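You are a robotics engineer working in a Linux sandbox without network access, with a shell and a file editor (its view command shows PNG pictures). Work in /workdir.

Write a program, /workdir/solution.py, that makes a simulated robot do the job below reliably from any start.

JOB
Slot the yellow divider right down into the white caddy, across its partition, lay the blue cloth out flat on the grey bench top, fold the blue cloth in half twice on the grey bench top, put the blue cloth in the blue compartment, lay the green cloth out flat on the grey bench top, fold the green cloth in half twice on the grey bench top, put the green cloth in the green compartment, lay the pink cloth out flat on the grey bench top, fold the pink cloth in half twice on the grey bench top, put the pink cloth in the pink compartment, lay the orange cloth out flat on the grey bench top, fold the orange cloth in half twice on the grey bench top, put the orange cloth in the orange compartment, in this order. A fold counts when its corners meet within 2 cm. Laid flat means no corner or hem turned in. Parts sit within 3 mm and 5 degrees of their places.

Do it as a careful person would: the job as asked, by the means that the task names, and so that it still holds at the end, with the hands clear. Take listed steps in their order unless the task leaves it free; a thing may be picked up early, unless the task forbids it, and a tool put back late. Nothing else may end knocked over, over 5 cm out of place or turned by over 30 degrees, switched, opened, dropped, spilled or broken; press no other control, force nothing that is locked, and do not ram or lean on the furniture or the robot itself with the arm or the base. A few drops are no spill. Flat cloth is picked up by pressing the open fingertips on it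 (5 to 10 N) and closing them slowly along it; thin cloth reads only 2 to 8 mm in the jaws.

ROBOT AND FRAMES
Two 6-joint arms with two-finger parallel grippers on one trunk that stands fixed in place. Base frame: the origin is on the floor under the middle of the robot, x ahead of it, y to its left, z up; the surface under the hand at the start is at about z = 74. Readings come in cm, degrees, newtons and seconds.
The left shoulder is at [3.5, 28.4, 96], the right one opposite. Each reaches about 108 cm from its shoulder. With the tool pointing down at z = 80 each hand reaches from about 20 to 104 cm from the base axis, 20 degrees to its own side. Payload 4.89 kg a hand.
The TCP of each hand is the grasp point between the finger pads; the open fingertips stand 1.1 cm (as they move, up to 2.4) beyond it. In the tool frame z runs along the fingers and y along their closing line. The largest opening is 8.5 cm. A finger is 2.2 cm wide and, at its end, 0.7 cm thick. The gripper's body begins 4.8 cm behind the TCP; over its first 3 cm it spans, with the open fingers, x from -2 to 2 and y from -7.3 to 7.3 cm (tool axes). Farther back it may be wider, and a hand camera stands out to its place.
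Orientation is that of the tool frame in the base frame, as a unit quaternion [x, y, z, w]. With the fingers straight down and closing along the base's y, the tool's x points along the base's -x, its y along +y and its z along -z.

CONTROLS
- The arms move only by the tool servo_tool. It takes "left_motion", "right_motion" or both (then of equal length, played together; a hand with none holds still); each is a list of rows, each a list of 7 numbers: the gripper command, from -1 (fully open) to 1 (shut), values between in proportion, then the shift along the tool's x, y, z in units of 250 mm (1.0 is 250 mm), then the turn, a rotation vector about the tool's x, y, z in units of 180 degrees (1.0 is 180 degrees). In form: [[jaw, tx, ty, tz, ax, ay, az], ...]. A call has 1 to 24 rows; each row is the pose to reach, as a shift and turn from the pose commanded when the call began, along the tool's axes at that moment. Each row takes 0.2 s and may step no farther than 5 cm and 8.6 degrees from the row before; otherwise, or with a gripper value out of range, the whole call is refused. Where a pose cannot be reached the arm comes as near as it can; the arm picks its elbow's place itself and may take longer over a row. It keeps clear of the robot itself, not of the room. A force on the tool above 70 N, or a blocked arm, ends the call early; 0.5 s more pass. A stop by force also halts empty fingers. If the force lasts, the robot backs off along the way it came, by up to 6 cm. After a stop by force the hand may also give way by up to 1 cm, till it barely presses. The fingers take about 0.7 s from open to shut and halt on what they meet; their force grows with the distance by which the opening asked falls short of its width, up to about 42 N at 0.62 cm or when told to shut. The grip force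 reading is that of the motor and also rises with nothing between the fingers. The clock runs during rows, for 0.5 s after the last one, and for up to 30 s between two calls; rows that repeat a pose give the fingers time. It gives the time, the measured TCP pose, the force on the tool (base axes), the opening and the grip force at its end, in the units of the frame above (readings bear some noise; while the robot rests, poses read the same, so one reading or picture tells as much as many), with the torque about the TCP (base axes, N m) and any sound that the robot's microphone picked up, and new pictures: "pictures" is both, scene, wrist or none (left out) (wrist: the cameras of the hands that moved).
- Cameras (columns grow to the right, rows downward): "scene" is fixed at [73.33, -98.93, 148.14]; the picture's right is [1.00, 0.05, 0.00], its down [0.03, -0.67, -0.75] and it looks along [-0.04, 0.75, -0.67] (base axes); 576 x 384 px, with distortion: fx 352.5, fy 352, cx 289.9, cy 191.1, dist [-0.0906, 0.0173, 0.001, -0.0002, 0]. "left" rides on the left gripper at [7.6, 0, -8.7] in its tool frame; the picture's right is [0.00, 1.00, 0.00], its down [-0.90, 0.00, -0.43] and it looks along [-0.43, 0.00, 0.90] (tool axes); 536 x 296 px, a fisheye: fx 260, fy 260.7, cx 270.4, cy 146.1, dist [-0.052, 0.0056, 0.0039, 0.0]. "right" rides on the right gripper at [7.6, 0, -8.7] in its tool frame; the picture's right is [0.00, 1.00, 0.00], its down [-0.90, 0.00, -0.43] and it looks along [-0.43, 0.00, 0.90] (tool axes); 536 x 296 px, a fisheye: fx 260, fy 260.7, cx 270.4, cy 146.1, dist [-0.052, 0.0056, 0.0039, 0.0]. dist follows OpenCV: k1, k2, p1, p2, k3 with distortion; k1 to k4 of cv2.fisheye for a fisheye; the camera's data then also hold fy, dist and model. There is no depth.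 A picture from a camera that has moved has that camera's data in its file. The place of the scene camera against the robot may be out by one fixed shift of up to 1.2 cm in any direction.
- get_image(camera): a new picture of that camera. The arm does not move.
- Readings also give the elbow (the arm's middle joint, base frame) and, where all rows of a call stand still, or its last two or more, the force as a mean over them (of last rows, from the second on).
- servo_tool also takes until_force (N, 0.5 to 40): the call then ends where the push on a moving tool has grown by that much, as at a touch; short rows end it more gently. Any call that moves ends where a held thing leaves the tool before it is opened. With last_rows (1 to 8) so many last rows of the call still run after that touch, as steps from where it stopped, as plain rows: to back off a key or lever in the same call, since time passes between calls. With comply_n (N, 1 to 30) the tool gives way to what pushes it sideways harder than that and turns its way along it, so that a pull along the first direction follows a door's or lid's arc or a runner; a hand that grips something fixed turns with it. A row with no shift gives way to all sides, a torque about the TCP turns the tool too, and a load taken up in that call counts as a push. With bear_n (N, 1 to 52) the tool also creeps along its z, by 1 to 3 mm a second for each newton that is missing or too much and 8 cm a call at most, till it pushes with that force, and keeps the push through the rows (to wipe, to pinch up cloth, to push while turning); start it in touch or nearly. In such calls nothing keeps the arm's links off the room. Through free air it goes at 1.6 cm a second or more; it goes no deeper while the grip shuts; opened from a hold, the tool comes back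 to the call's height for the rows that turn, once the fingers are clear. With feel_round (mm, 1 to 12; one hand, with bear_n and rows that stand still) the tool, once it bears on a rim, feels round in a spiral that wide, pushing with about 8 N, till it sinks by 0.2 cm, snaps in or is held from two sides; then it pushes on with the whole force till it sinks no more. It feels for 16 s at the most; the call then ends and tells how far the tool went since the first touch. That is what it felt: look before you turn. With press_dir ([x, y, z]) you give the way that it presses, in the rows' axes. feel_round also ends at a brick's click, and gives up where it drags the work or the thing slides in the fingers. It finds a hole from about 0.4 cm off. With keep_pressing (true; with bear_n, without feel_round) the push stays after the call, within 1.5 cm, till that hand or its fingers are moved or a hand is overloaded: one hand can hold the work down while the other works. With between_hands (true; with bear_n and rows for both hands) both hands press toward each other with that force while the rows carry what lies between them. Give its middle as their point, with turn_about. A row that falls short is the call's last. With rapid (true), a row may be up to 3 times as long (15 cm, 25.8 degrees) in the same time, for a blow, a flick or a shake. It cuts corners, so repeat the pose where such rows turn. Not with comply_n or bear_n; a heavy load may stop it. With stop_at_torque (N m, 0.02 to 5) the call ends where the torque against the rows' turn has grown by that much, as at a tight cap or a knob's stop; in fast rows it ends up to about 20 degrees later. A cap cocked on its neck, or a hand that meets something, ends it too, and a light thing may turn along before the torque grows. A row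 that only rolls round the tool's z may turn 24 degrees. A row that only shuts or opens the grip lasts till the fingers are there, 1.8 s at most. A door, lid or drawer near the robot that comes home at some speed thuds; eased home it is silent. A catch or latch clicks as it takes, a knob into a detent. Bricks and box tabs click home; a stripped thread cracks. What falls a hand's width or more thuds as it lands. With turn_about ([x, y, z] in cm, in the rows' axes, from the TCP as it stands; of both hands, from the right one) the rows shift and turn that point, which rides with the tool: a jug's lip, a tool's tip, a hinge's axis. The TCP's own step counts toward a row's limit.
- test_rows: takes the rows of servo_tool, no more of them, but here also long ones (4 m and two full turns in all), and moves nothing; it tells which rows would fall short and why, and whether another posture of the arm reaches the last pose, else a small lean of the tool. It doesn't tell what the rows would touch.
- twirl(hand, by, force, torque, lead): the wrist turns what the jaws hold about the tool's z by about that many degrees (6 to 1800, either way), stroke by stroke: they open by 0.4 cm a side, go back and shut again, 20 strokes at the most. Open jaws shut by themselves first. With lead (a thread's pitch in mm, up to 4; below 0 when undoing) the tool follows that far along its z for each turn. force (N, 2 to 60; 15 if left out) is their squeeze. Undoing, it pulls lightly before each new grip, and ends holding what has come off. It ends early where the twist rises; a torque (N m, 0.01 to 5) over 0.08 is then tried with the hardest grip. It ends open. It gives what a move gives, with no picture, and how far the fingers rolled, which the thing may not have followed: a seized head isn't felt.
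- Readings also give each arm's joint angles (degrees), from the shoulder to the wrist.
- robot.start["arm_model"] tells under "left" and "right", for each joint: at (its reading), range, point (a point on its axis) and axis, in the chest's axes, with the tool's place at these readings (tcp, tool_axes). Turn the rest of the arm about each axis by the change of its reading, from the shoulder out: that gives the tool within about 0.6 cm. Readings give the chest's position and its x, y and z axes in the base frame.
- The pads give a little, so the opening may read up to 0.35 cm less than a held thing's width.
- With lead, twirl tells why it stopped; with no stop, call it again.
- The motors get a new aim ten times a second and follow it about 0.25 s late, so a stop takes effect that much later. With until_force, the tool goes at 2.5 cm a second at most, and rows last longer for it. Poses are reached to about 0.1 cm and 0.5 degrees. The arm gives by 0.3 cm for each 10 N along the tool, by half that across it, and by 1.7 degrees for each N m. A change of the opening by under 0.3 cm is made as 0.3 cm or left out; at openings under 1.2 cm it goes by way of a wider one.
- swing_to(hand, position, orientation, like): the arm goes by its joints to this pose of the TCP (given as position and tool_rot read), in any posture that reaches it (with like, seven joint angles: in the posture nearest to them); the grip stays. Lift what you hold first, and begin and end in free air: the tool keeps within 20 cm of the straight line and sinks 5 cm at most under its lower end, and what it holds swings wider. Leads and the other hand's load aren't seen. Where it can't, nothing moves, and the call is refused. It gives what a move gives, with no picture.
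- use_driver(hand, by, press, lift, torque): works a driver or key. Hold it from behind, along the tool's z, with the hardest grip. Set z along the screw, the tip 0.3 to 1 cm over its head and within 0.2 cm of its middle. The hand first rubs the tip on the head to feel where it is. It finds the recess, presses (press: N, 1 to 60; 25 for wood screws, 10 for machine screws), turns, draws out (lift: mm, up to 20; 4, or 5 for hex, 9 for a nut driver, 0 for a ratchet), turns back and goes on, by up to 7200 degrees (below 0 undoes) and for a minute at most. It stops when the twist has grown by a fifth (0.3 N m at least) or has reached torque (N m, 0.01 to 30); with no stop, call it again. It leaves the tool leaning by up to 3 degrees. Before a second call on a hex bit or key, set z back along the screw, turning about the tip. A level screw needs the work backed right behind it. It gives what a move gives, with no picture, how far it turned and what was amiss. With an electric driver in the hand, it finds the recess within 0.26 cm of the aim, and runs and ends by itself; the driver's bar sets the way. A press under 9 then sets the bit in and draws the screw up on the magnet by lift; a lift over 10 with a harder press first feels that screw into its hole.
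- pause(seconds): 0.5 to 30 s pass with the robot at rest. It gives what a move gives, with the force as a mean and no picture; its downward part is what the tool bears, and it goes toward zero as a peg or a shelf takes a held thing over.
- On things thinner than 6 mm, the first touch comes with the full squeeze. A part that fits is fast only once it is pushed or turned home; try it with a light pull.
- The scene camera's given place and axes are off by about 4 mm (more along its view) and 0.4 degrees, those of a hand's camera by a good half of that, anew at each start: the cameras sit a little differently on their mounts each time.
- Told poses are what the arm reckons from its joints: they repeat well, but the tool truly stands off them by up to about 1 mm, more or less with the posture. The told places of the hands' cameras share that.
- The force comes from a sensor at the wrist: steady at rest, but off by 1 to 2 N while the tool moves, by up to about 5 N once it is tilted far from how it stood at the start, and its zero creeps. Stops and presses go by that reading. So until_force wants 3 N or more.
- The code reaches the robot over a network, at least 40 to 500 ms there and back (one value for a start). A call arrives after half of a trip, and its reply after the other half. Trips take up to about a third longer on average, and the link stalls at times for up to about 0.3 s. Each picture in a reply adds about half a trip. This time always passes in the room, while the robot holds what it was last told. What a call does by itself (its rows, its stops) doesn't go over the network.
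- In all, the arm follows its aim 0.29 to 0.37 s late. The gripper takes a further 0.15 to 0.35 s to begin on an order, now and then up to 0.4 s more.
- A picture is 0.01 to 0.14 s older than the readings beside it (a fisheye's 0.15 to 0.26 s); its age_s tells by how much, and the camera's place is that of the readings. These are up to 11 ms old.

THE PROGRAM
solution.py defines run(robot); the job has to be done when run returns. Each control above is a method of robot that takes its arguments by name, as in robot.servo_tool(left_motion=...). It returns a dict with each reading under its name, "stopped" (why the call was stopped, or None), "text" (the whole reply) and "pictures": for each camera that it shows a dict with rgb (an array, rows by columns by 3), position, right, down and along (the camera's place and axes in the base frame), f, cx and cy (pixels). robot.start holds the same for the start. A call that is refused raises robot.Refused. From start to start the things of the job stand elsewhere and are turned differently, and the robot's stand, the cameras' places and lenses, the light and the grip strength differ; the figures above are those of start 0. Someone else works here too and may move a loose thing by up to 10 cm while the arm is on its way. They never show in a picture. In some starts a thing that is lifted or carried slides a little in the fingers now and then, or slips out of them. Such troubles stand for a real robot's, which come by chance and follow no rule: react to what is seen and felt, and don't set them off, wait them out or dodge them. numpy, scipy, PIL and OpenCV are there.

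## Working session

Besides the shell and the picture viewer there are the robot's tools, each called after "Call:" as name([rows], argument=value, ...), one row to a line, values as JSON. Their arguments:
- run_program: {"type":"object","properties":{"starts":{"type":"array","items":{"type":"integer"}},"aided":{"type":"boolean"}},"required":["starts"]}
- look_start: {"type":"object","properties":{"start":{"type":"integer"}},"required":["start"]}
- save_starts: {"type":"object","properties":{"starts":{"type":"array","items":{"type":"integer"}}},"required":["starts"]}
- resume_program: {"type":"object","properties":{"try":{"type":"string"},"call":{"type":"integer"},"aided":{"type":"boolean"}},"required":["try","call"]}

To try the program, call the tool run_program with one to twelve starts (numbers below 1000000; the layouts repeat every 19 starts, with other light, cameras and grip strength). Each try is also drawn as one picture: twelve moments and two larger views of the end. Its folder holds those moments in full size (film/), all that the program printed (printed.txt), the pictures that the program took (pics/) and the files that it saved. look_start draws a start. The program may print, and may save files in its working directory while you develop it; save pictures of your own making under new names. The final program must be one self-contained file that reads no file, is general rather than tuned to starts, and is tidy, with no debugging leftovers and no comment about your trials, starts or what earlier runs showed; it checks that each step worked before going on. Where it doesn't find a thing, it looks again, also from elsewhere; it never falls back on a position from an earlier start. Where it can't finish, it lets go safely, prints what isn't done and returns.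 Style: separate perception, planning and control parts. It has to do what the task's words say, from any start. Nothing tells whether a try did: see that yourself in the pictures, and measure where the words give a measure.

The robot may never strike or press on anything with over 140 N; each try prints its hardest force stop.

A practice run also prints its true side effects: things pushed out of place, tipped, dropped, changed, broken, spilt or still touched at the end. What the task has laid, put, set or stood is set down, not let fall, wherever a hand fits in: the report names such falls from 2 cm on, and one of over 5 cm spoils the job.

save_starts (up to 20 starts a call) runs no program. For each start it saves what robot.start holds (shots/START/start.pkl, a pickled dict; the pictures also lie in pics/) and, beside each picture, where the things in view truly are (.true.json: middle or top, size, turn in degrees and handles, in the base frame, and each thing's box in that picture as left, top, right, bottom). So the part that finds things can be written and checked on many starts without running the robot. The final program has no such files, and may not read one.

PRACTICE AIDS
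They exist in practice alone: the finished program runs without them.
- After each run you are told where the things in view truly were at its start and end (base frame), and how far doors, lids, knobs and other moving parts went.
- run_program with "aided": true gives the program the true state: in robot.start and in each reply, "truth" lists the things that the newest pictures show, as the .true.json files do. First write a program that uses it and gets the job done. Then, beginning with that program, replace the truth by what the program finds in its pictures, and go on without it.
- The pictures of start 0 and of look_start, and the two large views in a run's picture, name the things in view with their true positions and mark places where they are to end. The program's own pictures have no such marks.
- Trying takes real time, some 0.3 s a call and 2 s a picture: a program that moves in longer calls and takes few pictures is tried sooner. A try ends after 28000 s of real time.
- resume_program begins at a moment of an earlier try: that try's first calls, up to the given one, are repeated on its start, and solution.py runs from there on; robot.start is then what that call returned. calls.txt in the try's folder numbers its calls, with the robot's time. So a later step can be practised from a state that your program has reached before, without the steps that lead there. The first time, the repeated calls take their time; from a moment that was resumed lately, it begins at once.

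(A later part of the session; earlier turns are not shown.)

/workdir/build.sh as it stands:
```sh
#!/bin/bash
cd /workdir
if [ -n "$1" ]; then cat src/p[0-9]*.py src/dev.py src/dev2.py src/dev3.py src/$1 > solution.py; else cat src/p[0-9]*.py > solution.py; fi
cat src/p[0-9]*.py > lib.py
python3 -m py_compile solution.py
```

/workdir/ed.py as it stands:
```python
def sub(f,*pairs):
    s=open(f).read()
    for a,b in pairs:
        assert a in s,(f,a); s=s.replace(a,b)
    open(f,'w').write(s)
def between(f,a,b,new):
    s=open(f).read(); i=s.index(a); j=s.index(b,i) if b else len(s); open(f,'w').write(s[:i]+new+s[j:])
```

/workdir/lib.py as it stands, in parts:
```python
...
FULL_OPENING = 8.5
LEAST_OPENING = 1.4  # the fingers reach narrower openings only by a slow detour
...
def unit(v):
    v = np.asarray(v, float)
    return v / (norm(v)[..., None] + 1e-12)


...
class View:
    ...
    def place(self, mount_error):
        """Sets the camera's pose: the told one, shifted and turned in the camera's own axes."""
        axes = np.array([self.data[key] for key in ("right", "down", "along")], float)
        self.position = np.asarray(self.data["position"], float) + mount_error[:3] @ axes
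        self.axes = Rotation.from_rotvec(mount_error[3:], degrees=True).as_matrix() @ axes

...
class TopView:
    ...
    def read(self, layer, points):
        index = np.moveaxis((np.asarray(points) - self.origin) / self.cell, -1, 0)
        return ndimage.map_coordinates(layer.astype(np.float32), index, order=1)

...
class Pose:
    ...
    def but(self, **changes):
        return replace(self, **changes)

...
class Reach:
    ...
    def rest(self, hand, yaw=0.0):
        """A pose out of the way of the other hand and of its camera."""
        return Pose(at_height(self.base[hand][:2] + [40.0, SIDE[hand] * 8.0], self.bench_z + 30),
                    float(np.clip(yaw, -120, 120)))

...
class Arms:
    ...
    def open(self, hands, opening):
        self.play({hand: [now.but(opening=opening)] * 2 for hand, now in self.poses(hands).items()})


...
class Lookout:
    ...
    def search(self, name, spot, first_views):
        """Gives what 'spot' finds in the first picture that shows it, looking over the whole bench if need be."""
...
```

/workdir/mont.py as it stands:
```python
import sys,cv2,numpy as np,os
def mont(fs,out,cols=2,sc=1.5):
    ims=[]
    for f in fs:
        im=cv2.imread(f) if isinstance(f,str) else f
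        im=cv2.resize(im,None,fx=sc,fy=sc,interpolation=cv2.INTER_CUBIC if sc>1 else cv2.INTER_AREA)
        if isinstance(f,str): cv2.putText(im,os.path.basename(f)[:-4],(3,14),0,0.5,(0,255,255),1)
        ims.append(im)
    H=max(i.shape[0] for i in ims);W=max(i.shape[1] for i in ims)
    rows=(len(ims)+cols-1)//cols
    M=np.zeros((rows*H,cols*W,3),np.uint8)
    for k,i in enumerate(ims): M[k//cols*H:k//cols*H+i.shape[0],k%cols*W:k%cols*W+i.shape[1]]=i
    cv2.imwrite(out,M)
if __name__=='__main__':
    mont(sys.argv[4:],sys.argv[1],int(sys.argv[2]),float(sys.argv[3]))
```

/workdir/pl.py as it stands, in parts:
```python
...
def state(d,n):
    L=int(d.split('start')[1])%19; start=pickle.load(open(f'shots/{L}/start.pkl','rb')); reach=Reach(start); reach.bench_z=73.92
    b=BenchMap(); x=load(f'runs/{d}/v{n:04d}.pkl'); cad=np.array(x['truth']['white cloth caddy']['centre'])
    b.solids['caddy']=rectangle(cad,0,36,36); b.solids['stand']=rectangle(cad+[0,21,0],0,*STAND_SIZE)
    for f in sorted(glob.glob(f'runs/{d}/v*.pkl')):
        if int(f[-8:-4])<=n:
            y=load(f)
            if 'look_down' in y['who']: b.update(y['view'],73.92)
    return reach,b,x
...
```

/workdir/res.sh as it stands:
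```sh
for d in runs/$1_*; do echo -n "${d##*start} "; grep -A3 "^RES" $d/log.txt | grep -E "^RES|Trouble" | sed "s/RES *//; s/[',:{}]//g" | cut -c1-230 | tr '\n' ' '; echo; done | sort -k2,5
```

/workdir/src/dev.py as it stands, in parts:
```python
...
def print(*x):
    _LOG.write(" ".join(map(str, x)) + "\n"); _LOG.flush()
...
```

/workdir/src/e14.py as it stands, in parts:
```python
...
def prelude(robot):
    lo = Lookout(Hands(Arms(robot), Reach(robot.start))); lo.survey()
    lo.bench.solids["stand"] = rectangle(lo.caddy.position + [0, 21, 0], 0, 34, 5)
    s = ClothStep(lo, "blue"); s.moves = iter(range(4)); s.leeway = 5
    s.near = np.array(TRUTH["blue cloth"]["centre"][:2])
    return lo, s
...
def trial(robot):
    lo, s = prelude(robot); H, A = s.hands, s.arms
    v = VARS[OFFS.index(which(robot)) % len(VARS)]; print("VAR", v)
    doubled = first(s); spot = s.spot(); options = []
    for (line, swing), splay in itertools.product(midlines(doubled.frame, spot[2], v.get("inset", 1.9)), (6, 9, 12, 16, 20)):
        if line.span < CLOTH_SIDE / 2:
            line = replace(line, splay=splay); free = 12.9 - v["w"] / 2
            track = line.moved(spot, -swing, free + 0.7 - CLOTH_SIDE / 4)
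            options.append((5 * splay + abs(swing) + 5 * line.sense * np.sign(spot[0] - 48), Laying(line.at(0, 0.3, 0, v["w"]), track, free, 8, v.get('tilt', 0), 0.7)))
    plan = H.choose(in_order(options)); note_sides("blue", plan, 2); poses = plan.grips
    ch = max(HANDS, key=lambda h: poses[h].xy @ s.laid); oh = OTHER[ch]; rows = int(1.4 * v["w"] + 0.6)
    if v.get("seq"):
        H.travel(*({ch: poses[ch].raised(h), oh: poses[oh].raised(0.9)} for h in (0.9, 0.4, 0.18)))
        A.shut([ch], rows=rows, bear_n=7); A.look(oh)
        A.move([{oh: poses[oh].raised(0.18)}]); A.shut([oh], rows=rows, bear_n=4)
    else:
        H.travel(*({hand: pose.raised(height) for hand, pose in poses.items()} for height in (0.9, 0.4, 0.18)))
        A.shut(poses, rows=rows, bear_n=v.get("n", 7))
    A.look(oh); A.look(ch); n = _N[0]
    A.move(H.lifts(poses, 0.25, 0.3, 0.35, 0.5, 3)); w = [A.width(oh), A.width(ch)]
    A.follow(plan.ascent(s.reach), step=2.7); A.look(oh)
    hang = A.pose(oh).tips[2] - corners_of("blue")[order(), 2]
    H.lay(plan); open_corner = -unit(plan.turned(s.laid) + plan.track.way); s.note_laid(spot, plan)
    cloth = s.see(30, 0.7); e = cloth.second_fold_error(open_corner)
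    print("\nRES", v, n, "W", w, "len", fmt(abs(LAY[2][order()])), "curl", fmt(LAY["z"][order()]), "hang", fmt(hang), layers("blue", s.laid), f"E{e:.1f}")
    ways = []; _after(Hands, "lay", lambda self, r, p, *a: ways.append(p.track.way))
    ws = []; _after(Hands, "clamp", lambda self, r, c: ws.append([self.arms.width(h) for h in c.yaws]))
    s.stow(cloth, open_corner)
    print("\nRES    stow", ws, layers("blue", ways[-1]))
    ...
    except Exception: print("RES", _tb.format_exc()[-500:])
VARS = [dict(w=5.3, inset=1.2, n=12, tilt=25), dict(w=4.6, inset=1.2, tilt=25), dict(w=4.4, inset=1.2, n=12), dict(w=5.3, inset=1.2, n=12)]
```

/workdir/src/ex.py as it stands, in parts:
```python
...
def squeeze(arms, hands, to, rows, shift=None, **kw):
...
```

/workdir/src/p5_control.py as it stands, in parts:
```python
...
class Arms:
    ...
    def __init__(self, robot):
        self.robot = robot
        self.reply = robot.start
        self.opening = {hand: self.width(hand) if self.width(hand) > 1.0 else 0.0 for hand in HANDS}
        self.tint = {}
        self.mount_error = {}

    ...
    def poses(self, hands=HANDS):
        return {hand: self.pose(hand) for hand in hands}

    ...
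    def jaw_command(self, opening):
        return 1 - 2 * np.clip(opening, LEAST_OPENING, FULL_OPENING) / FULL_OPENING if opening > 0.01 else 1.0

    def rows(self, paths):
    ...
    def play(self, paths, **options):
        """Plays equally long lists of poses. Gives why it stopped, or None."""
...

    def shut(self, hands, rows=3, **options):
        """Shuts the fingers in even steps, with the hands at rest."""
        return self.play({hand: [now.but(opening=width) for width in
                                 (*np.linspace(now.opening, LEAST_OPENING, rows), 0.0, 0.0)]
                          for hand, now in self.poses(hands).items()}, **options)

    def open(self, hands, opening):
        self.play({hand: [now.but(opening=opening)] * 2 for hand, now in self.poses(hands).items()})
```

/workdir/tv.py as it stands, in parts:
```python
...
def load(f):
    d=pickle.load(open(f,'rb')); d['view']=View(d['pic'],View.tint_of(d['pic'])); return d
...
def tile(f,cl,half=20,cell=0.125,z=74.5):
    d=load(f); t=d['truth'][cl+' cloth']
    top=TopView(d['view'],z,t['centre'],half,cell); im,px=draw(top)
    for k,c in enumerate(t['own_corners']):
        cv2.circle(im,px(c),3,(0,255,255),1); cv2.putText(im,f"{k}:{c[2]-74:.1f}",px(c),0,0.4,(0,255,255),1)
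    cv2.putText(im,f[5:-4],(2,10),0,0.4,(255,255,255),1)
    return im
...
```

View /workdir/v/a.png

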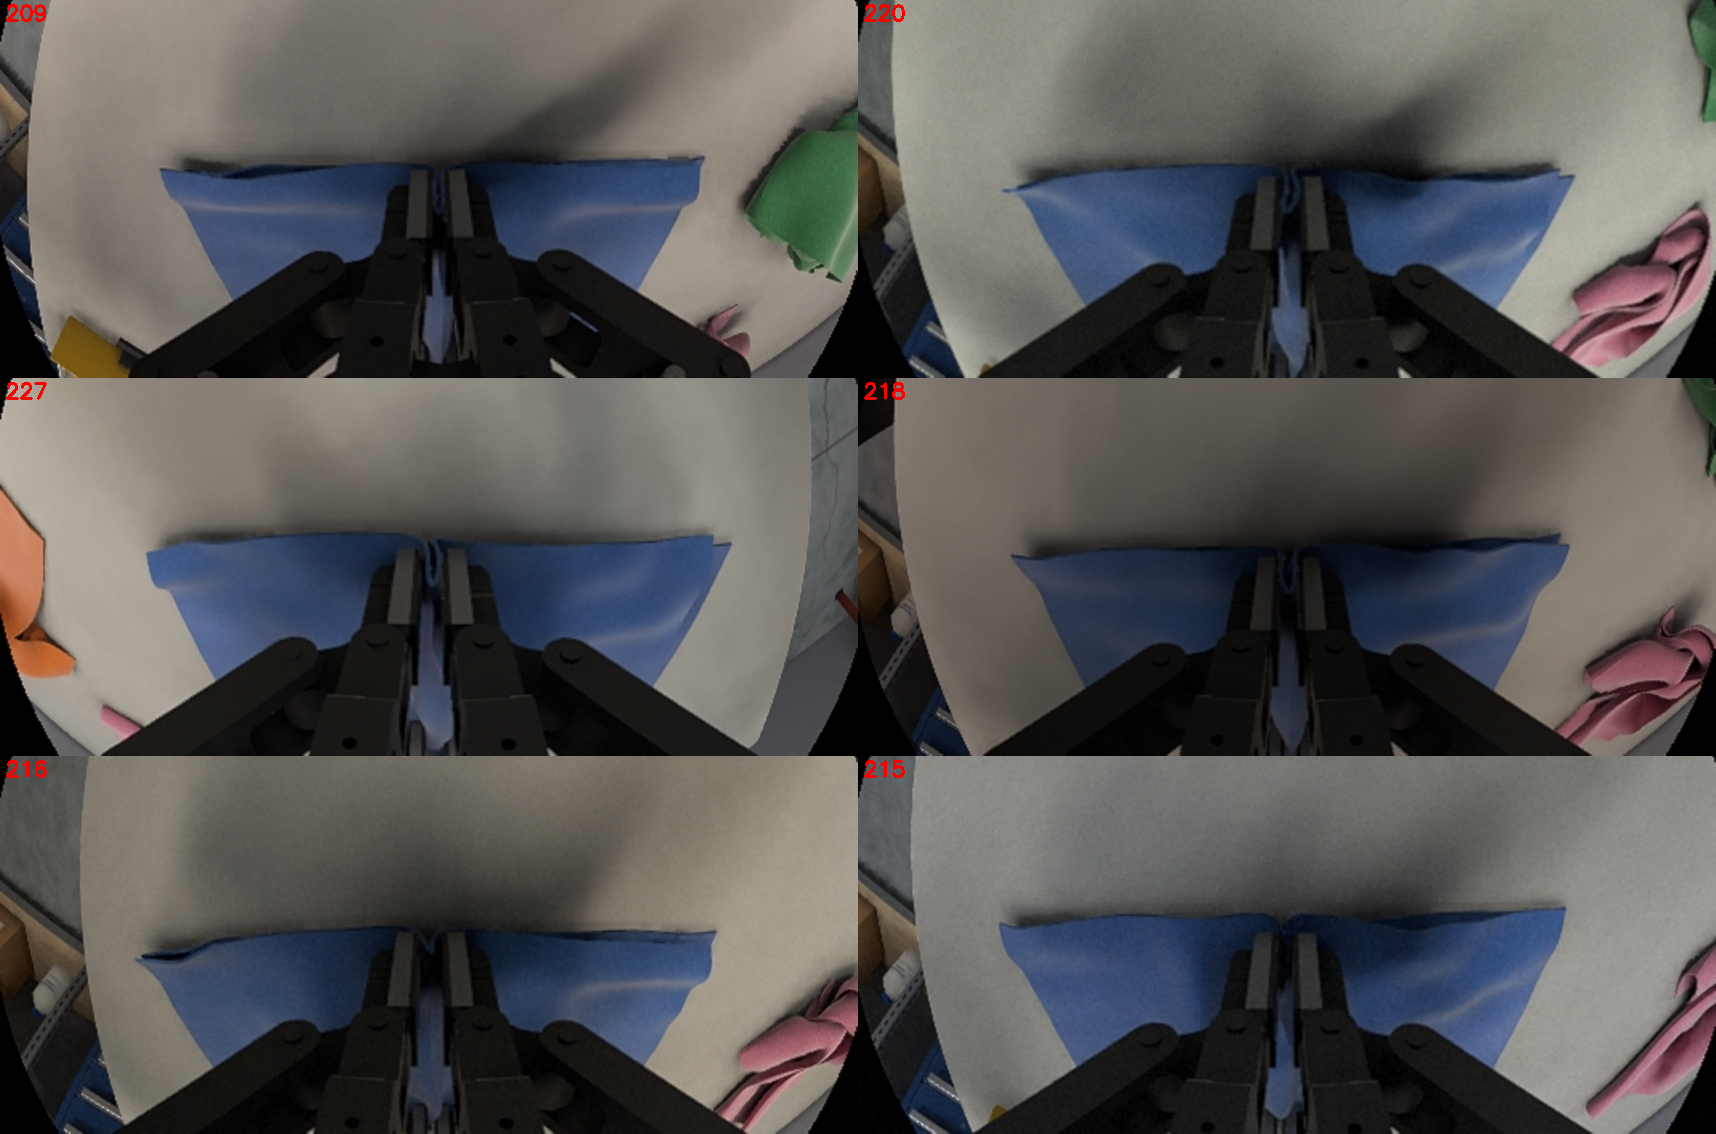

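```bash
cd /workdir && cat > /tmp/v.py <<'EOF'
from tv import *
import re
T=[]
for d in sorted(glob.glob('runs/02[45]_*')):
    l=[x for x in open(d+'/log.txt') if x.startswith('RES {')]
    if not l: continue
    l=l[0]; n=int(re.search(r'\} (\d+) W',l).group(1)); fs=sorted(glob.glob(d+'/v*.pkl')); i=fs.index(f'{d}/v{n:04d}.pkl')
    a,b,h=(pickle.load(open(fs[k],'rb')) for k in (i-2,i-1,i+1))
    A,B=(np.array(x['truth']['blue cloth']['own_corners']) for x in (a,b)); r=np.array(b['pic']['right']); c=np.array(b['pic']['position'])
    s=(A-c)@r; o=np.lexsort((A[:,2],np.sign(s))); out=unit(-np.array(b['pic']['along'])[:2])
    print(d[-3:],re.search(r"'w': ([\d.]+)",l).group(1),'moved',((A-B)@r*np.sign(s))[o].round(1),'z',A[o,2]-74, 'idx',o, re.search(r'W \[.*?\]',l).group(0),re.search(r'hang \[.*?\]',l).group(0))
    if d[-3:] in('209','220','227','218','216','215'):
        for x in (b,h):
            im=x['pic']['rgb'][130:230,215:325,::-1].astype(np.float32); im=np.clip((im/255)**0.6*330,0,255).astype(np.uint8)
            im=cv2.resize(im,None,fx=2.6,fy=2.6,interpolation=cv2.INTER_CUBIC); cv2.putText(im,d[-3:],(5,20),0,.7,(0,0,255),2); T.append(im)
mont(T[::2]+T[1::2],'v/a.png',6,1)
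EOF
PYTHONPATH=.:$PYTHONPATH python3 /tmp/v.py
```

```text
190 6.1 moved [3.2 3.3 1.8 2.3] z [0.9 1.4 0.1 0.4] idx [1 2 0 3] W [0.45, 0.35] hang [9.8 11.7 9.1 8.7]
191 7.4 moved [3.3 3.7 3.2 3.3] z [1.  1.2 0.1 0.7] idx [1 2 0 3] W [0.51, 0.36] hang [8.9 10.3 9.9 9.6]
192 5.3 moved [2.6 2.6 2.4 2.4] z [1.  1.3 0.1 0.3] idx [1 2 0 3] W [0.47, 0.43] hang [9.8 10.5 10.2 9.9]
194 6.1 moved [2.  2.4 1.5 2.1] z [1.  1.7 0.1 0.5] idx [1 2 0 3] W [0.4, 0.48] hang [9.6 11.7 9.8 9.2]
196 7.4 moved [3.5 3.5 2.6 2.9] z [1.  1.2 0.1 0.5] idx [1 2 0 3] W [0.44, 0.36] hang [10.1 11.6 9.1 8.8]
197 5.3 moved [2.4 2.5 2.5 2.6] z [0.9 1.6 0.1 0.4] idx [1 2 0 3] W [0.48, 0.36] hang [9.6 10.6 10.3 9.9]
199 5.3 moved [2.5 2.4 2.7 2.7] z [0.6 0.8 0.1 1.4] idx [1 2 0 3] W [0.52, 0.44] hang [9.6 10.3 10.4 10.3]
201 6.1 moved [2.2 2.2 2.3 2.5] z [1.  1.5 0.1 0.5] idx [1 2 0 3] W [0.48, 0.44] hang [9.4 11.4 10.1 9.8]
203 7.4 moved [1.2 1.1 0.9 0.9] z [0.8 0.9 0.1 0.5] idx [1 2 0 3] W [0.49, 0.35] hang [9.7 11.6 9.7 9.0]
208 5.3 moved [2.  2.1 2.5 2.5] z [0.8 0.9 0.1 0.4] idx [1 2 0 3] W [0.47, 0.33] hang [10.2 10.5 11.6 10.2]
209 5.3 moved [2.5 2.6 2.4 2.5] z [0.8 1.  0.1 0.4] idx [1 2 0 3] W [0.35, 0.35] hang [10.1 12.7 10.3 10.1]
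210 4.6 moved [1.8 2.6 2.3 2.3] z [0.9 1.1 0.1 0.6] idx [1 2 0 3] W [0.41, 0.41] hang [10.6 11.7 11.3 11.0]
211 4.4 moved [1.8 1.8 1.5 1.9] z [1.  1.6 0.1 0.9] idx [1 2 0 3] W [0.8, 0.56] hang [10.1 11.9 11.6 11.1]
212 5.3 moved [2.1 2.1 2.3 2.6] z [1.  1.2 0.2 0.4] idx [1 2 0 3] W [0.92, 0.53] hang [9.8 11.8 11.5 10.9]
213 5.3 moved [2.6 2.6 2.4 2.5] z [0.9 1.1 0.1 0.5] idx [1 2 0 3] W [0.32, 0.41] hang [9.9 11.3 10.4 9.7]
215 4.6 moved [2.2 2.5 2.5 2.5] z [0.9 1.1 0.1 0.3] idx [1 2 0 3] W [0.24, 0.2] hang [10.2 13.1 12.9 10.3]
216 4.4 moved [1.4 1.4 1.8 1.9] z [0.9 1.5 0.1 0.3] idx [1 2 0 3] W [0.49, 0.32] hang [11.3 11.9 11.5 10.9]
218 5.3 moved [2.5 2.6 2.5 2.6] z [0.9 1.3 0.1 0.9] idx [1 2 0 3] W [0.56, 0.56] hang [10.1 10.5 10.4 10.0]
220 5.3 moved [2.1 2.4 1.7 2.5] z [0.9 1.6 0.1 0.5] idx [1 2 0 3] W [0.37, 0.32] hang [10.0 12.6 10.3 10.2]
222 4.6 moved [2.4 2.4 2.1 2.5] z [0.9 1.7 0.1 0.4] idx [1 2 0 3] W [0.49, 0.2] hang [9.9 11.5 11.2 10.6]
226 4.4 moved [1.5 2.8 2.2 2.2] z [0.6 0.7 0.6 1.7] idx [1 2 0 3] W [0.41, 0.3] hang [10.7 11.6 11.7 10.9]
227 5.3 moved [1.7 2.  1.8 2.4] z [1.  1.1 0.1 0.3] idx [1 2 0 3] W [0.36, 0.84] hang [9.9 10.2 12.7 9.9]
```

View /workdir/v/a.png

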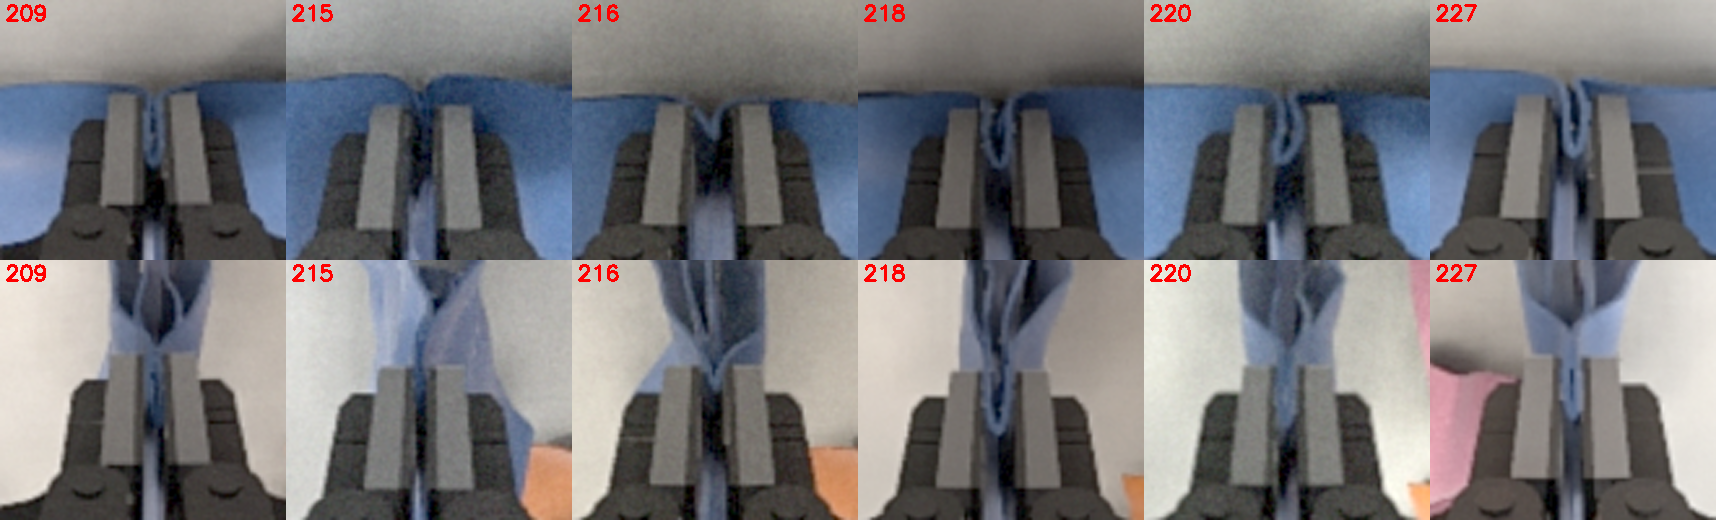

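```bash
cd /workdir && cat > /tmp/v.py <<'EOF'
import re,glob
for d in sorted(glob.glob('runs/02[45]_*')):
    L=open(d+'/log.txt').read().split('\n'); l=[x for x in L if x.startswith('RES {')]
    if not l: continue
    l=l[0]; n=int(re.search(r'\} (\d+) W',l).group(1)); oh=[x for x in L if x.startswith(f'  #{n-1} ')][0].split()[-1][0]
    W={'l':[],'r':[]}; G={}
    for x in L:
        m=re.match(r'  #(\d+) \d+s',x)
        if m and n-2<=int(m.group(1))<=n+4:
            for h,w,g in re.findall(r'\| (\w) \[.*?\] F\[.*?\] w([\d.]+) g([\d.]+)',x): W[h].append(w); G.setdefault(h,g)
    hang=[float(v) for v in re.search(r'hang \[(.*?)\]',l).group(1).split()]; ln=[float(v) for v in re.search(r'len \[(.*?)\]',l).group(1).split()]
    lag=max(hang[1]-hang[0]-ln[1]+ln[0],hang[2]-hang[3]-ln[2]+ln[3])
    print(f"{lag:.1f}",d[-3:],re.sub("[' ]","",l[5:l.index('}')]).replace(',tilt:25',''),'open',*W[oh],'g',G.get(oh),'crease',*W['l' if oh=='r' else 'r'])
EOF
python3 /tmp/v.py | sort -n
```

```text
0.1 199 w:5.3,n:14 open 0.56 0.52 0.52 0.52 g 7.3 crease 0.44 0.44 0.44 0.44
0.3 192 w:5.3,inset:1.2 open 0.47 0.47 0.47 0.47 g 23.9 crease 0.47 0.43 0.43 0.47
0.3 197 w:5.3,inset:1.2 open 0.48 0.48 0.48 0.48 g 27.4 crease 0.36 0.36 0.36 0.41
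0.4 218 w:5.3,inset:1.2,n:12 open 0.56 0.56 0.56 0.64 g 4.5 crease 0.64 0.56 0.36 0.4
0.5 226 w:4.4,inset:1.2,n:12 open 0.41 0.41 0.41 0.41 g 39.9 crease 0.55 0.3 0.3 0.33
0.6 216 w:4.4,inset:1.2,n:12 open 0.68 0.49 0.49 0.52 g 12.9 crease 0.32 0.32 0.32 0.32
0.8 210 w:4.6,inset:1.2 open 0.64 0.41 0.41 0.43 g 3.2 crease 0.61 0.41 0.41 0.41
0.9 191 w:7.4 open 0.55 0.51 0.47 0.4 g 27.5 crease 0.4 0.36 0.36 0.4
1.0 203 w:7.4 open 4.48 0.49 0.49 0.49 g 1.6 crease 6.09 0.35 0.35 0.35
1.1 201 w:6.1,seq:1 open 0.48 0.48 0.48 0.53 g 11.5 crease 0.44 0.44 0.44
1.2 190 w:6.1,seq:1 open 0.48 0.45 0.45 0.48 g 10.7 crease 0.35 0.35 0.35
1.2 196 w:7.4 open 0.44 0.44 0.44 0.44 g 18.2 crease 0.36 0.36 0.36 0.4
1.2 213 w:5.3,inset:1.2,n:12 open 0.43 0.32 0.32 0.32 g 3.0 crease 0.41 0.41 0.41 0.41
1.2 222 w:4.6,inset:1.2 open 0.52 0.49 0.49 0.43 g 6.1 crease 0.23 0.2 0.2 0.2
1.3 208 w:5.3,n:14 open 0.85 0.47 0.45 0.45 g 28.3 crease 0.53 0.33 0.33 0.35
1.3 211 w:4.4,inset:1.2,n:12 open 0.83 0.8 0.83 0.83 g 27.9 crease 0.8 0.56 0.53 0.53
1.4 212 w:5.3,inset:1.2,n:12 open 0.97 0.92 0.77 0.44 g 24.0 crease 0.53 0.53 0.53 0.53
1.6 194 w:6.1,seq:1 open 0.64 0.4 0.4 0.4 g 7.3 crease 0.48 0.44 0.52
2.1 227 w:5.3,inset:1.2,n:12 open 0.63 0.36 0.36 0.36 g 6.2 crease 0.92 0.84 0.67 0.71
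2.2 209 w:5.3,inset:1.2,n:12 open 0.35 0.35 0.35 0.35 g 34.4 crease 0.64 0.35 0.35 0.35
2.2 220 w:5.3,inset:1.2,n:12 open 0.55 0.37 0.37 0.37 g 6.0 crease 0.32 0.32 0.32 0.32
2.6 215 w:4.6,inset:1.2 open 0.48 0.24 0.24 0.24 g 5.3 crease 0.2 0.2 0.2 0.2
```

```bash
cd /workdir
cat > /tmp/e.py <<'EOF'
from ed import *
sub('src/p5_control.py',
("""        self.tint = {}
""","""        self.gap = 0.0  # how far shut fingers are asked to stay apart, which lightens their squeeze
        self.tint = {}
"""),
("""        return 1 - 2 * np.clip(opening, LEAST_OPENING, FULL_OPENING) / FULL_OPENING if opening > 0.01 else 1.0
""","""        return 1 - 2 * (np.clip(opening, LEAST_OPENING, FULL_OPENING) if opening > 0.01 else self.gap) / FULL_OPENING
"""),
("""    def shut(self, hands, rows=3, **options):
        \"\"\"Shuts the fingers in even steps, with the hands at rest.\"\"\"
""","""    def shut(self, hands, rows=3, gap=0.0, **options):
        \"\"\"Shuts the fingers in even steps, with the hands at rest.\"\"\"
        self.gap = gap
"""),
("""        self.play({hand: [now.but(opening=opening)] * 2 for hand, now in self.poses(hands).items()})
""","""        self.play({hand: [now.but(opening=opening)] * 2 for hand, now in self.poses(hands).items()})
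        self.gap = 0.0
"""))
sub('src/e14.py',('bear_n=v.get("n", 7))','gap=v["gap"], bear_n=v.get("n", 7))'),("v.get('tilt', 0)","10"),('v.get("inset", 1.9)','1.5'))
between('src/e14.py',"VARS = [",None,"VARS = [dict(w=5.3, gap=0.5), dict(w=5.3, gap=0.3)]\n")
EOF
PYTHONPATH=. python3 /tmp/e.py && ./build.sh e14.py && python3 mock.py 0; grep -E "RES|VAR" /tmp/mock/log.txt | cut -c1-100
```

```text
clock 137.2
VAR {'w': 5.3, 'gap': 0.5}
RES {'w': 5.3, 'gap': 0.5} 47 W [np.float64(0.5000000000000001), np.float64(0.5000000000000001)] len
RES    stow [[0.4]] MAX 18.0 long[-12.7 -12.7 -0.0] lat[-0.0 12.7 12.7] z[0.1 0.1 0.1 0.1]
```

Call:
run_program(starts=[228,229,230,231,232,234], aided=true)

```text
start 228: the program ran to its end; ended at 169 s after 73 calls; force stops 0; side effects: none; picture: runs/026_start228/film.png
truly, at the start (base frame, cm): yellow divider middle [64.0, -21.0, 77.2], turned -90.0 degrees; blue cloth middle [54.7, 20.2, 75.8], its own corners [[59.8, 21.9, 74.1], [52.1, 24.4, 74.1], [45.1, 11.2, 74.3], [65.0, 14.9, 74.1]], 36% lying open; grey bench top top [70.0, -12.7, 74.0], turned -90.0 degrees; blue compartment top [55.6, -33.6, 74.4], turned -90.0 degrees; green cloth middle [74.4, 30.7, 75.7], its own corners [[78.0, 31.1, 74.1], [74.8, 24.8, 74.1], [80.7, 28.3, 77.3], [77.4, 41.4, 74.1]], 24% lying open; green compartment top [55.6, -50.4, 74.4], turned -90.0 degrees; pink cloth middle [86.8, 13.6, 75.4], its own corners [[82.6, 21.9, 74.1], [83.2, 12.2, 74.1], [92.4, 2.3, 74.1], [97.4, 11.3, 74.5]], 29% lying open; pink compartment top [72.4, -33.6, 74.4], turned -90.0 degrees; orange cloth middle [86.2, -12.5, 75.5], its own corners [[84.2, -3.4, 74.1], [90.4, -11.4, 74.1], [91.0, -22.7, 74.5], [74.4, -9.6, 74.1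]], 38% lying open; orange compartment top [72.4, -50.4, 74.4], turned -90.0 degrees; white cloth caddy middle [64.0, -42.0, 76.0], turned -90.0 degrees; divider stand middle [64.0, -21.0, 75.1], turned -90.0 degrees
truly, at the end (base frame, cm): yellow divider middle [64.0, -21.0, 77.2], turned -90.0 degrees; blue cloth middle [55.4, -32.3, 74.9], its own corners [[63.1, -27.5, 75.2], [60.2, -25.5, 75.0], [60.2, -25.5, 74.8], [61.2, -27.0, 75.9]], 29% lying open; grey bench top top [70.0, -12.7, 74.0], turned -90.0 degrees; blue compartment top [55.6, -33.6, 74.4], turned -90.0 degrees; green cloth middle [74.4, 30.7, 75.7], its own corners [[78.0, 31.1, 74.1], [74.8, 24.8, 74.1], [80.7, 28.3, 77.3], [77.4, 41.4, 74.1]], 24% lying open; green compartment top [55.6, -50.4, 74.4], turned -90.0 degrees; pink cloth middle [86.8, 13.6, 75.4], its own corners [[82.6, 21.9, 74.1], [83.2, 12.2, 74.1], [92.4, 2.3, 74.1], [97.4, 11.3, 74.5]], 29% lying open; pink compartment top [72.4, -33.6, 74.4], turned -90.0 degrees; orange cloth middle [86.2, -12.5, 75.5], its own corners [[84.2, -3.4, 74.1], [90.4, -11.4, 74.1], [91.0, -22.7, 74.5], [74.4, -9.6, 74.1]], 38% lying open; orange compartment top [72.4, -50.4, 74.4], turned -90.0 degrees; divider stand middle [64.0, -21.0, 75.1], turned -90.0 degrees; white cloth caddy middle [64.0, -42.0, 76.0], turned -90.0 degrees

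start 229: the program ran to its end; ended at 182 s after 68 calls; force stops 0; side effects: none; picture: runs/026_start229/film.png
truly, at the start (base frame, cm): yellow divider middle [64.0, -16.0, 77.2], turned -90.0 degrees; blue cloth middle [54.8, 25.2, 75.8], its own corners [[59.8, 26.9, 74.1], [52.1, 29.3, 74.1], [45.1, 16.2, 74.3], [65.0, 19.9, 74.1]], 36% lying open; grey bench top top [70.0, -7.7, 74.0], turned -90.0 degrees; blue compartment top [55.6, -28.6, 74.4], turned -90.0 degrees; green cloth middle [74.2, 36.4, 75.7], its own corners [[77.2, 35.9, 74.1], [71.4, 27.7, 76.2], [79.7, 33.1, 78.0], [76.8, 47.6, 74.1]], 25% lying open; green compartment top [55.6, -45.4, 74.4], turned -90.0 degrees; pink cloth middle [90.0, 17.8, 75.4], its own corners [[85.2, 23.8, 74.1], [84.4, 16.0, 74.1], [97.6, 8.1, 74.1], [98.3, 11.3, 74.2]], 26% lying open; pink compartment top [72.4, -28.6, 74.4], turned -90.0 degrees; orange cloth middle [86.2, -7.5, 75.5], its own corners [[84.2, 1.5, 74.1], [90.4, -6.4, 74.1], [91.0, -17.7, 74.5], [74.4, -4.6, 74.1]], 38% lying open; orange compartment top [72.4, -45.4, 74.4], turned -90.0 degrees; divider stand middle [64.0, -16.0, 75.1], turned -90.0 degrees; white cloth caddy middle [64.0, -37.0, 76.0], turned -90.0 degrees
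truly, at the end (base frame, cm): yellow divider middle [64.0, -16.0, 77.2], turned -90.0 degrees; blue cloth middle [55.7, -27.9, 74.8], its own corners [[61.8, -21.6, 75.2], [61.6, -21.9, 74.9], [61.6, -22.0, 74.8], [62.0, -22.7, 75.8]], 26% lying open; grey bench top top [70.0, -7.7, 74.0], turned -90.0 degrees; blue compartment top [55.6, -28.6, 74.4], turned -90.0 degrees; green cloth middle [74.2, 36.4, 75.7], its own corners [[77.2, 35.9, 74.1], [71.4, 27.7, 76.2], [79.7, 33.1, 78.0], [76.8, 47.6, 74.1]], 25% lying open; green compartment top [55.6, -45.4, 74.4], turned -90.0 degrees; pink cloth middle [90.0, 17.8, 75.4], its own corners [[85.2, 23.8, 74.1], [84.4, 16.0, 74.1], [97.6, 8.1, 74.1], [98.3, 11.3, 74.2]], 26% lying open; pink compartment top [72.4, -28.6, 74.4], turned -90.0 degrees; orange cloth middle [86.2, -7.5, 75.5], its own corners [[84.2, 1.5, 74.1], [90.4, -6.4, 74.1], [91.0, -17.7, 74.5], [74.4, -4.6, 74.1]], 38% lying open; orange compartment top [72.4, -45.4, 74.4], turned -90.0 degrees; divider stand middle [64.0, -16.0, 75.1], turned -90.0 degrees; white cloth caddy middle [64.0, -37.0, 76.0], turned -90.0 degrees

start 230: the program ran to its end; ended at 171 s after 72 calls; force stops 0; side effects: none; picture: runs/026_start230/film.png
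truly, at the start (base frame, cm): yellow divider middle [59.0, -21.0, 77.2], turned -90.0 degrees; blue cloth middle [49.8, 20.2, 75.8], its own corners [[54.8, 21.9, 74.1], [47.1, 24.3, 74.1], [40.1, 11.2, 74.3], [60.0, 14.9, 74.1]], 36% lying open; grey bench top top [65.0, -12.7, 74.0], turned -90.0 degrees; blue compartment top [50.6, -33.6, 74.4], turned -90.0 degrees; green cloth middle [69.5, 30.8, 75.8], its own corners [[71.9, 30.5, 74.1], [69.9, 24.2, 74.3], [74.8, 31.1, 78.0], [73.6, 40.7, 74.1]], 22% lying open; green compartment top [50.6, -50.4, 74.4], turned -90.0 degrees; pink cloth middle [82.7, 11.2, 75.4], its own corners [[78.9, 18.0, 74.1], [79.5, 10.2, 74.1], [89.2, -0.3, 74.1], [80.2, 9.1, 75.0]], 22% lying open; pink compartment top [67.4, -33.6, 74.4], turned -90.0 degrees; orange cloth middle [81.2, -12.5, 75.5], its own corners [[79.2, -3.5, 74.1], [85.4, -11.4, 74.1], [86.0, -22.7, 74.5], [69.4, -9.6, 74.1]], 38% lying open; orange compartment top [67.4, -50.4, 74.4], turned -90.0 degrees; divider stand middle [59.0, -21.0, 75.1], turned -90.0 degrees; white cloth caddy middle [59.0, -42.0, 76.0], turned -90.0 degrees
truly, at the end (base frame, cm): yellow divider middle [59.0, -21.0, 77.2], turned -90.0 degrees; blue cloth middle [50.4, -32.7, 74.9], its own corners [[58.3, -29.0, 75.8], [55.9, -26.4, 74.6], [55.7, -26.2, 74.5], [56.1, -28.7, 77.1]], 28% lying open; grey bench top top [65.0, -12.7, 74.0], turned -90.0 degrees; blue compartment top [50.6, -33.6, 74.4], turned -90.0 degrees; green cloth middle [69.5, 30.8, 75.8], its own corners [[71.9, 30.5, 74.1], [69.9, 24.2, 74.3], [74.8, 31.1, 78.0], [73.6, 40.7, 74.1]], 22% lying open; green compartment top [50.6, -50.4, 74.4], turned -90.0 degrees; pink cloth middle [82.7, 11.2,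 75.4], its own corners [[78.9, 18.0, 74.1], [79.5, 10.2, 74.1], [89.2, -0.3, 74.1], [80.2, 9.1, 75.0]], 22% lying open; pink compartment top [67.4, -33.6, 74.4], turned -90.0 degrees; orange cloth middle [81.2, -12.5, 75.5], its own corners [[79.2, -3.5, 74.1], [85.4, -11.4, 74.1], [86.0, -22.7, 74.5], [69.4, -9.6, 74.1]], 38% lying open; orange compartment top [67.4, -50.4, 74.4], turned -90.0 degrees; divider stand middle [59.0, -21.0, 75.1], turned -90.0 degrees; white cloth caddy middle [59.0, -42.0, 76.0], turned -90.0 degrees

start 231: the program ran to its end; ended at 168 s after 72 calls; force stops 0; side effects: none; picture: runs/026_start231/film.png
truly, at the start (base frame, cm): yellow divider middle [49.0, -21.0, 77.2], turned -90.0 degrees; blue cloth middle [39.7, 20.2, 75.8], its own corners [[44.8, 21.9, 74.1], [37.1, 24.3, 74.1], [30.1, 11.2, 74.3], [50.0, 14.9, 74.1]], 36% lying open; grey bench top top [55.0, -12.7, 74.0], turned -90.0 degrees; blue compartment top [40.6, -33.6, 74.4], turned -90.0 degrees; green cloth middle [60.5, 28.4, 75.6], its own corners [[64.4, 20.8, 74.1], [68.2, 32.6, 75.7], [51.0, 37.6, 74.1], [49.9, 19.9, 76.7]], 46% lying open; green compartment top [40.6, -50.4, 74.4], turned -90.0 degrees; pink cloth middle [67.0, 11.4, 75.5], its own corners [[63.3, 19.5, 74.1], [63.6, 12.1, 74.1], [72.3, -0.1, 74.1], [75.3, 4.7, 74.8]], 24% lying open; pink compartment top [57.4, -33.6, 74.4], turned -90.0 degrees; orange cloth middle [71.2, -12.5, 75.5], its own corners [[69.2, -3.4, 74.1], [75.4, -11.4, 74.1], [76.0, -22.7, 74.5], [59.4, -9.6, 74.1]], 38% lying open; orange compartment top [57.4, -50.4, 74.4], turned -90.0 degrees; white cloth caddy middle [49.0, -42.0, 76.0], turned -90.0 degrees; divider stand middle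 [49.0, -21.0, 75.1], turned -90.0 degrees
truly, at the end (base frame, cm): yellow divider middle [49.0, -21.0, 77.2], turned -90.0 degrees; blue cloth middle [41.6, -34.9, 74.9], its own corners [[33.7, -40.6, 74.5], [36.8, -40.9, 74.7], [36.7, -41.1, 74.5], [36.7, -41.4, 76.4]], 28% lying open; grey bench top top [55.0, -12.7, 74.0], turned -90.0 degrees; blue compartment top [40.6, -33.6, 74.4], turned -90.0 degrees; green cloth middle [60.5, 28.4, 75.6], its own corners [[64.4, 20.8, 74.1], [68.2, 32.6, 75.7], [51.0, 37.6, 74.1], [49.9, 19.9, 76.8]], 46% lying open; green compartment top [40.6, -50.4, 74.4], turned -90.0 degrees; pink cloth middle [67.0, 11.3, 75.4], its own corners [[63.3, 19.5, 74.1], [63.6, 12.1, 74.1], [72.3, -0.1, 74.1], [75.0, 4.1, 74.7]], 24% lying open; pink compartment top [57.4, -33.6, 74.4], turned -90.0 degrees; orange cloth middle [71.2, -12.5, 75.5], its own corners [[69.2, -3.4, 74.1], [75.4, -11.4, 74.1], [76.0, -22.7, 74.5], [59.4, -9.6, 74.1]], 38% lying open; orange compartment top [57.4, -50.4, 74.4], turned -90.0 degrees; white cloth caddy middle [49.0, -42.0, 76.0], turned -90.0 degrees; divider stand middle [49.0, -21.0, 75.1], turned -90.0 degrees

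start 232: the program ran to its end; ended at 165 s after 72 calls; force stops 0; side effects: none; picture: runs/026_start232/film.png
truly, at the start (base frame, cm): yellow divider middle [54.0, -21.0, 77.2], turned -90.0 degrees; blue cloth middle [44.8, 20.2, 75.8], its own corners [[49.8, 21.9, 74.1], [42.1, 24.3, 74.1], [35.1, 11.2, 74.3], [55.0, 14.9, 74.1]], 36% lying open; grey bench top top [60.0, -12.7, 74.0], turned -90.0 degrees; blue compartment top [45.6, -33.6, 74.4], turned -90.0 degrees; green cloth middle [64.0, 30.6, 75.8], its own corners [[67.1, 31.2, 74.1], [64.9, 24.2, 74.1], [69.5, 27.4, 77.5], [69.0, 39.3, 74.1]], 23% lying open; green compartment top [45.6, -50.4, 74.4], turned -90.0 degrees; pink cloth middle [78.2, 12.8, 75.4], its own corners [[73.9, 19.4, 74.1], [71.7, 11.4, 74.1], [84.6, 2.1, 74.1], [87.1, 7.4, 74.5]], 29% lying open; pink compartment top [62.4, -33.6, 74.4], turned -90.0 degrees; orange cloth middle [76.2, -12.5, 75.5], its own corners [[74.2, -3.5, 74.1], [80.4, -11.4, 74.1], [81.0, -22.7, 74.5], [64.4, -9.6, 74.1]], 38% lying open; orange compartment top [62.4, -50.4, 74.4], turned -90.0 degrees; divider stand middle [54.0, -21.0, 75.1], turned -90.0 degrees; white cloth caddy middle [54.0, -42.0, 76.0], turned -90.0 degrees
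truly, at the end (base frame, cm): yellow divider middle [54.0, -21.0, 77.2], turned -90.0 degrees; blue cloth middle [44.7, -33.3, 74.9], its own corners [[52.6, -29.3, 75.4], [50.0, -26.9, 74.7], [50.1, -26.6, 74.5], [51.2, -28.2, 76.1]], 28% lying open; grey bench top top [60.0, -12.7, 74.0], turned -90.0 degrees; blue compartment top [45.6, -33.6, 74.4], turned -90.0 degrees; green cloth middle [64.0, 30.6, 75.8], its own corners [[67.1, 31.2, 74.1], [64.9, 24.2, 74.1], [69.5, 27.4, 77.5], [69.0, 39.3, 74.1]], 23% lying open; green compartment top [45.6, -50.4, 74.4], turned -90.0 degrees; pink cloth middle [78.3, 12.8, 75.3], its own corners [[73.9, 19.4, 74.1], [71.7, 11.4, 74.1], [84.6, 2.1, 74.1], [87.2, 7.3, 74.5]], 29% lying open; pink compartment top [62.4, -33.6, 74.4], turned -90.0 degrees; orange cloth middle [76.2, -12.5, 75.5], its own corners [[74.2, -3.5, 74.1], [80.4, -11.4, 74.1], [81.0, -22.7, 74.5], [64.4, -9.6, 74.1]], 38% lying open; orange compartment top [62.4, -50.4, 74.4], turned -90.0 degrees; divider stand middle [54.0, -21.0, 75.1], turned -90.0 degrees; white cloth caddy middle [54.0, -42.0, 76.0], turned -90.0 degrees

start 234: the program ran to its end; ended at 161 s after 69 calls; force stops 0; side effects: none; picture: runs/026_start234/film.png
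truly, at the start (base frame, cm): yellow divider middle [64.0, -11.0, 77.2], turned -90.0 degrees; blue cloth middle [54.8, 30.2, 75.8], its own corners [[59.8, 31.9, 74.1], [52.1, 34.3, 74.1], [45.1, 21.2, 74.3], [65.0, 24.9, 74.1]], 36% lying open; grey bench top top [70.0, -2.7, 74.0], turned -90.0 degrees; blue compartment top [55.6, -23.6, 74.4], turned -90.0 degrees; green cloth middle [74.6, 41.8, 75.8], its own corners [[77.4, 41.0, 74.1], [74.8, 34.7, 75.9], [80.1, 39.5, 77.0], [76.5, 53.4, 74.1]], 23% lying open; green compartment top [55.6, -40.4, 74.4], turned -90.0 degrees; pink cloth middle [87.3, 23.2, 75.5], its own corners [[83.5, 29.7, 74.1], [82.3, 21.4, 74.1], [92.1, 11.0, 74.1], [97.1, 23.5, 74.5]], 30% lying open; pink compartment top [72.4, -23.6, 74.4], turned -90.0 degrees; orange cloth middle [86.2, -2.5, 75.5], its own corners [[84.2, 6.5, 74.1], [90.4, -1.4, 74.1], [91.0, -12.7, 74.5], [74.4, 0.4, 74.1]], 38% lying open; orange compartment top [72.4, -40.4, 74.4], turned -90.0 degrees; divider stand middle [64.0, -11.0, 75.1], turned -90.0 degrees; white cloth caddy middle [64.0, -32.0, 76.0], turned -90.0 degrees
truly, at the end (base frame, cm): yellow divider middle [64.0, -11.0, 77.2], turned -90.0 degrees; blue cloth middle [55.7, -23.2, 74.9], its own corners [[62.3, -17.3, 75.3], [62.2, -18.1, 74.5], [61.1, -17.5, 74.7], [62.1, -18.0, 75.5]], 25% lying open; grey bench top top [70.0, -2.7, 74.0], turned -90.0 degrees; blue compartment top [55.6, -23.6, 74.4], turned -90.0 degrees; green cloth middle [74.6, 41.8, 75.8], its own corners [[77.4, 41.0, 74.1], [74.8, 34.7, 75.9], [80.1, 39.5, 77.0], [76.5, 53.4, 74.1]], 23% lying open; green compartment top [55.6, -40.4, 74.4], turned -90.0 degrees; pink cloth middle [87.3, 23.2, 75.5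], its own corners [[83.5, 29.7, 74.1], [82.3, 21.4, 74.1], [92.1, 11.0, 74.1], [97.1, 23.5, 74.5]], 30% lying open; pink compartment top [72.4, -23.6, 74.4], turned -90.0 degrees; orange cloth middle [86.2, -2.5, 75.5], its own corners [[84.2, 6.6, 74.1], [90.4, -1.4, 74.1], [91.0, -12.7, 74.5], [74.4, 0.4, 74.1]], 38% lying open; orange compartment top [72.4, -40.4, 74.4], turned -90.0 degrees; white cloth caddy middle [64.0, -32.0, 76.0], turned -90.0 degrees; divider stand middle [64.0, -11.0, 75.1], turned -90.0 degrees
```

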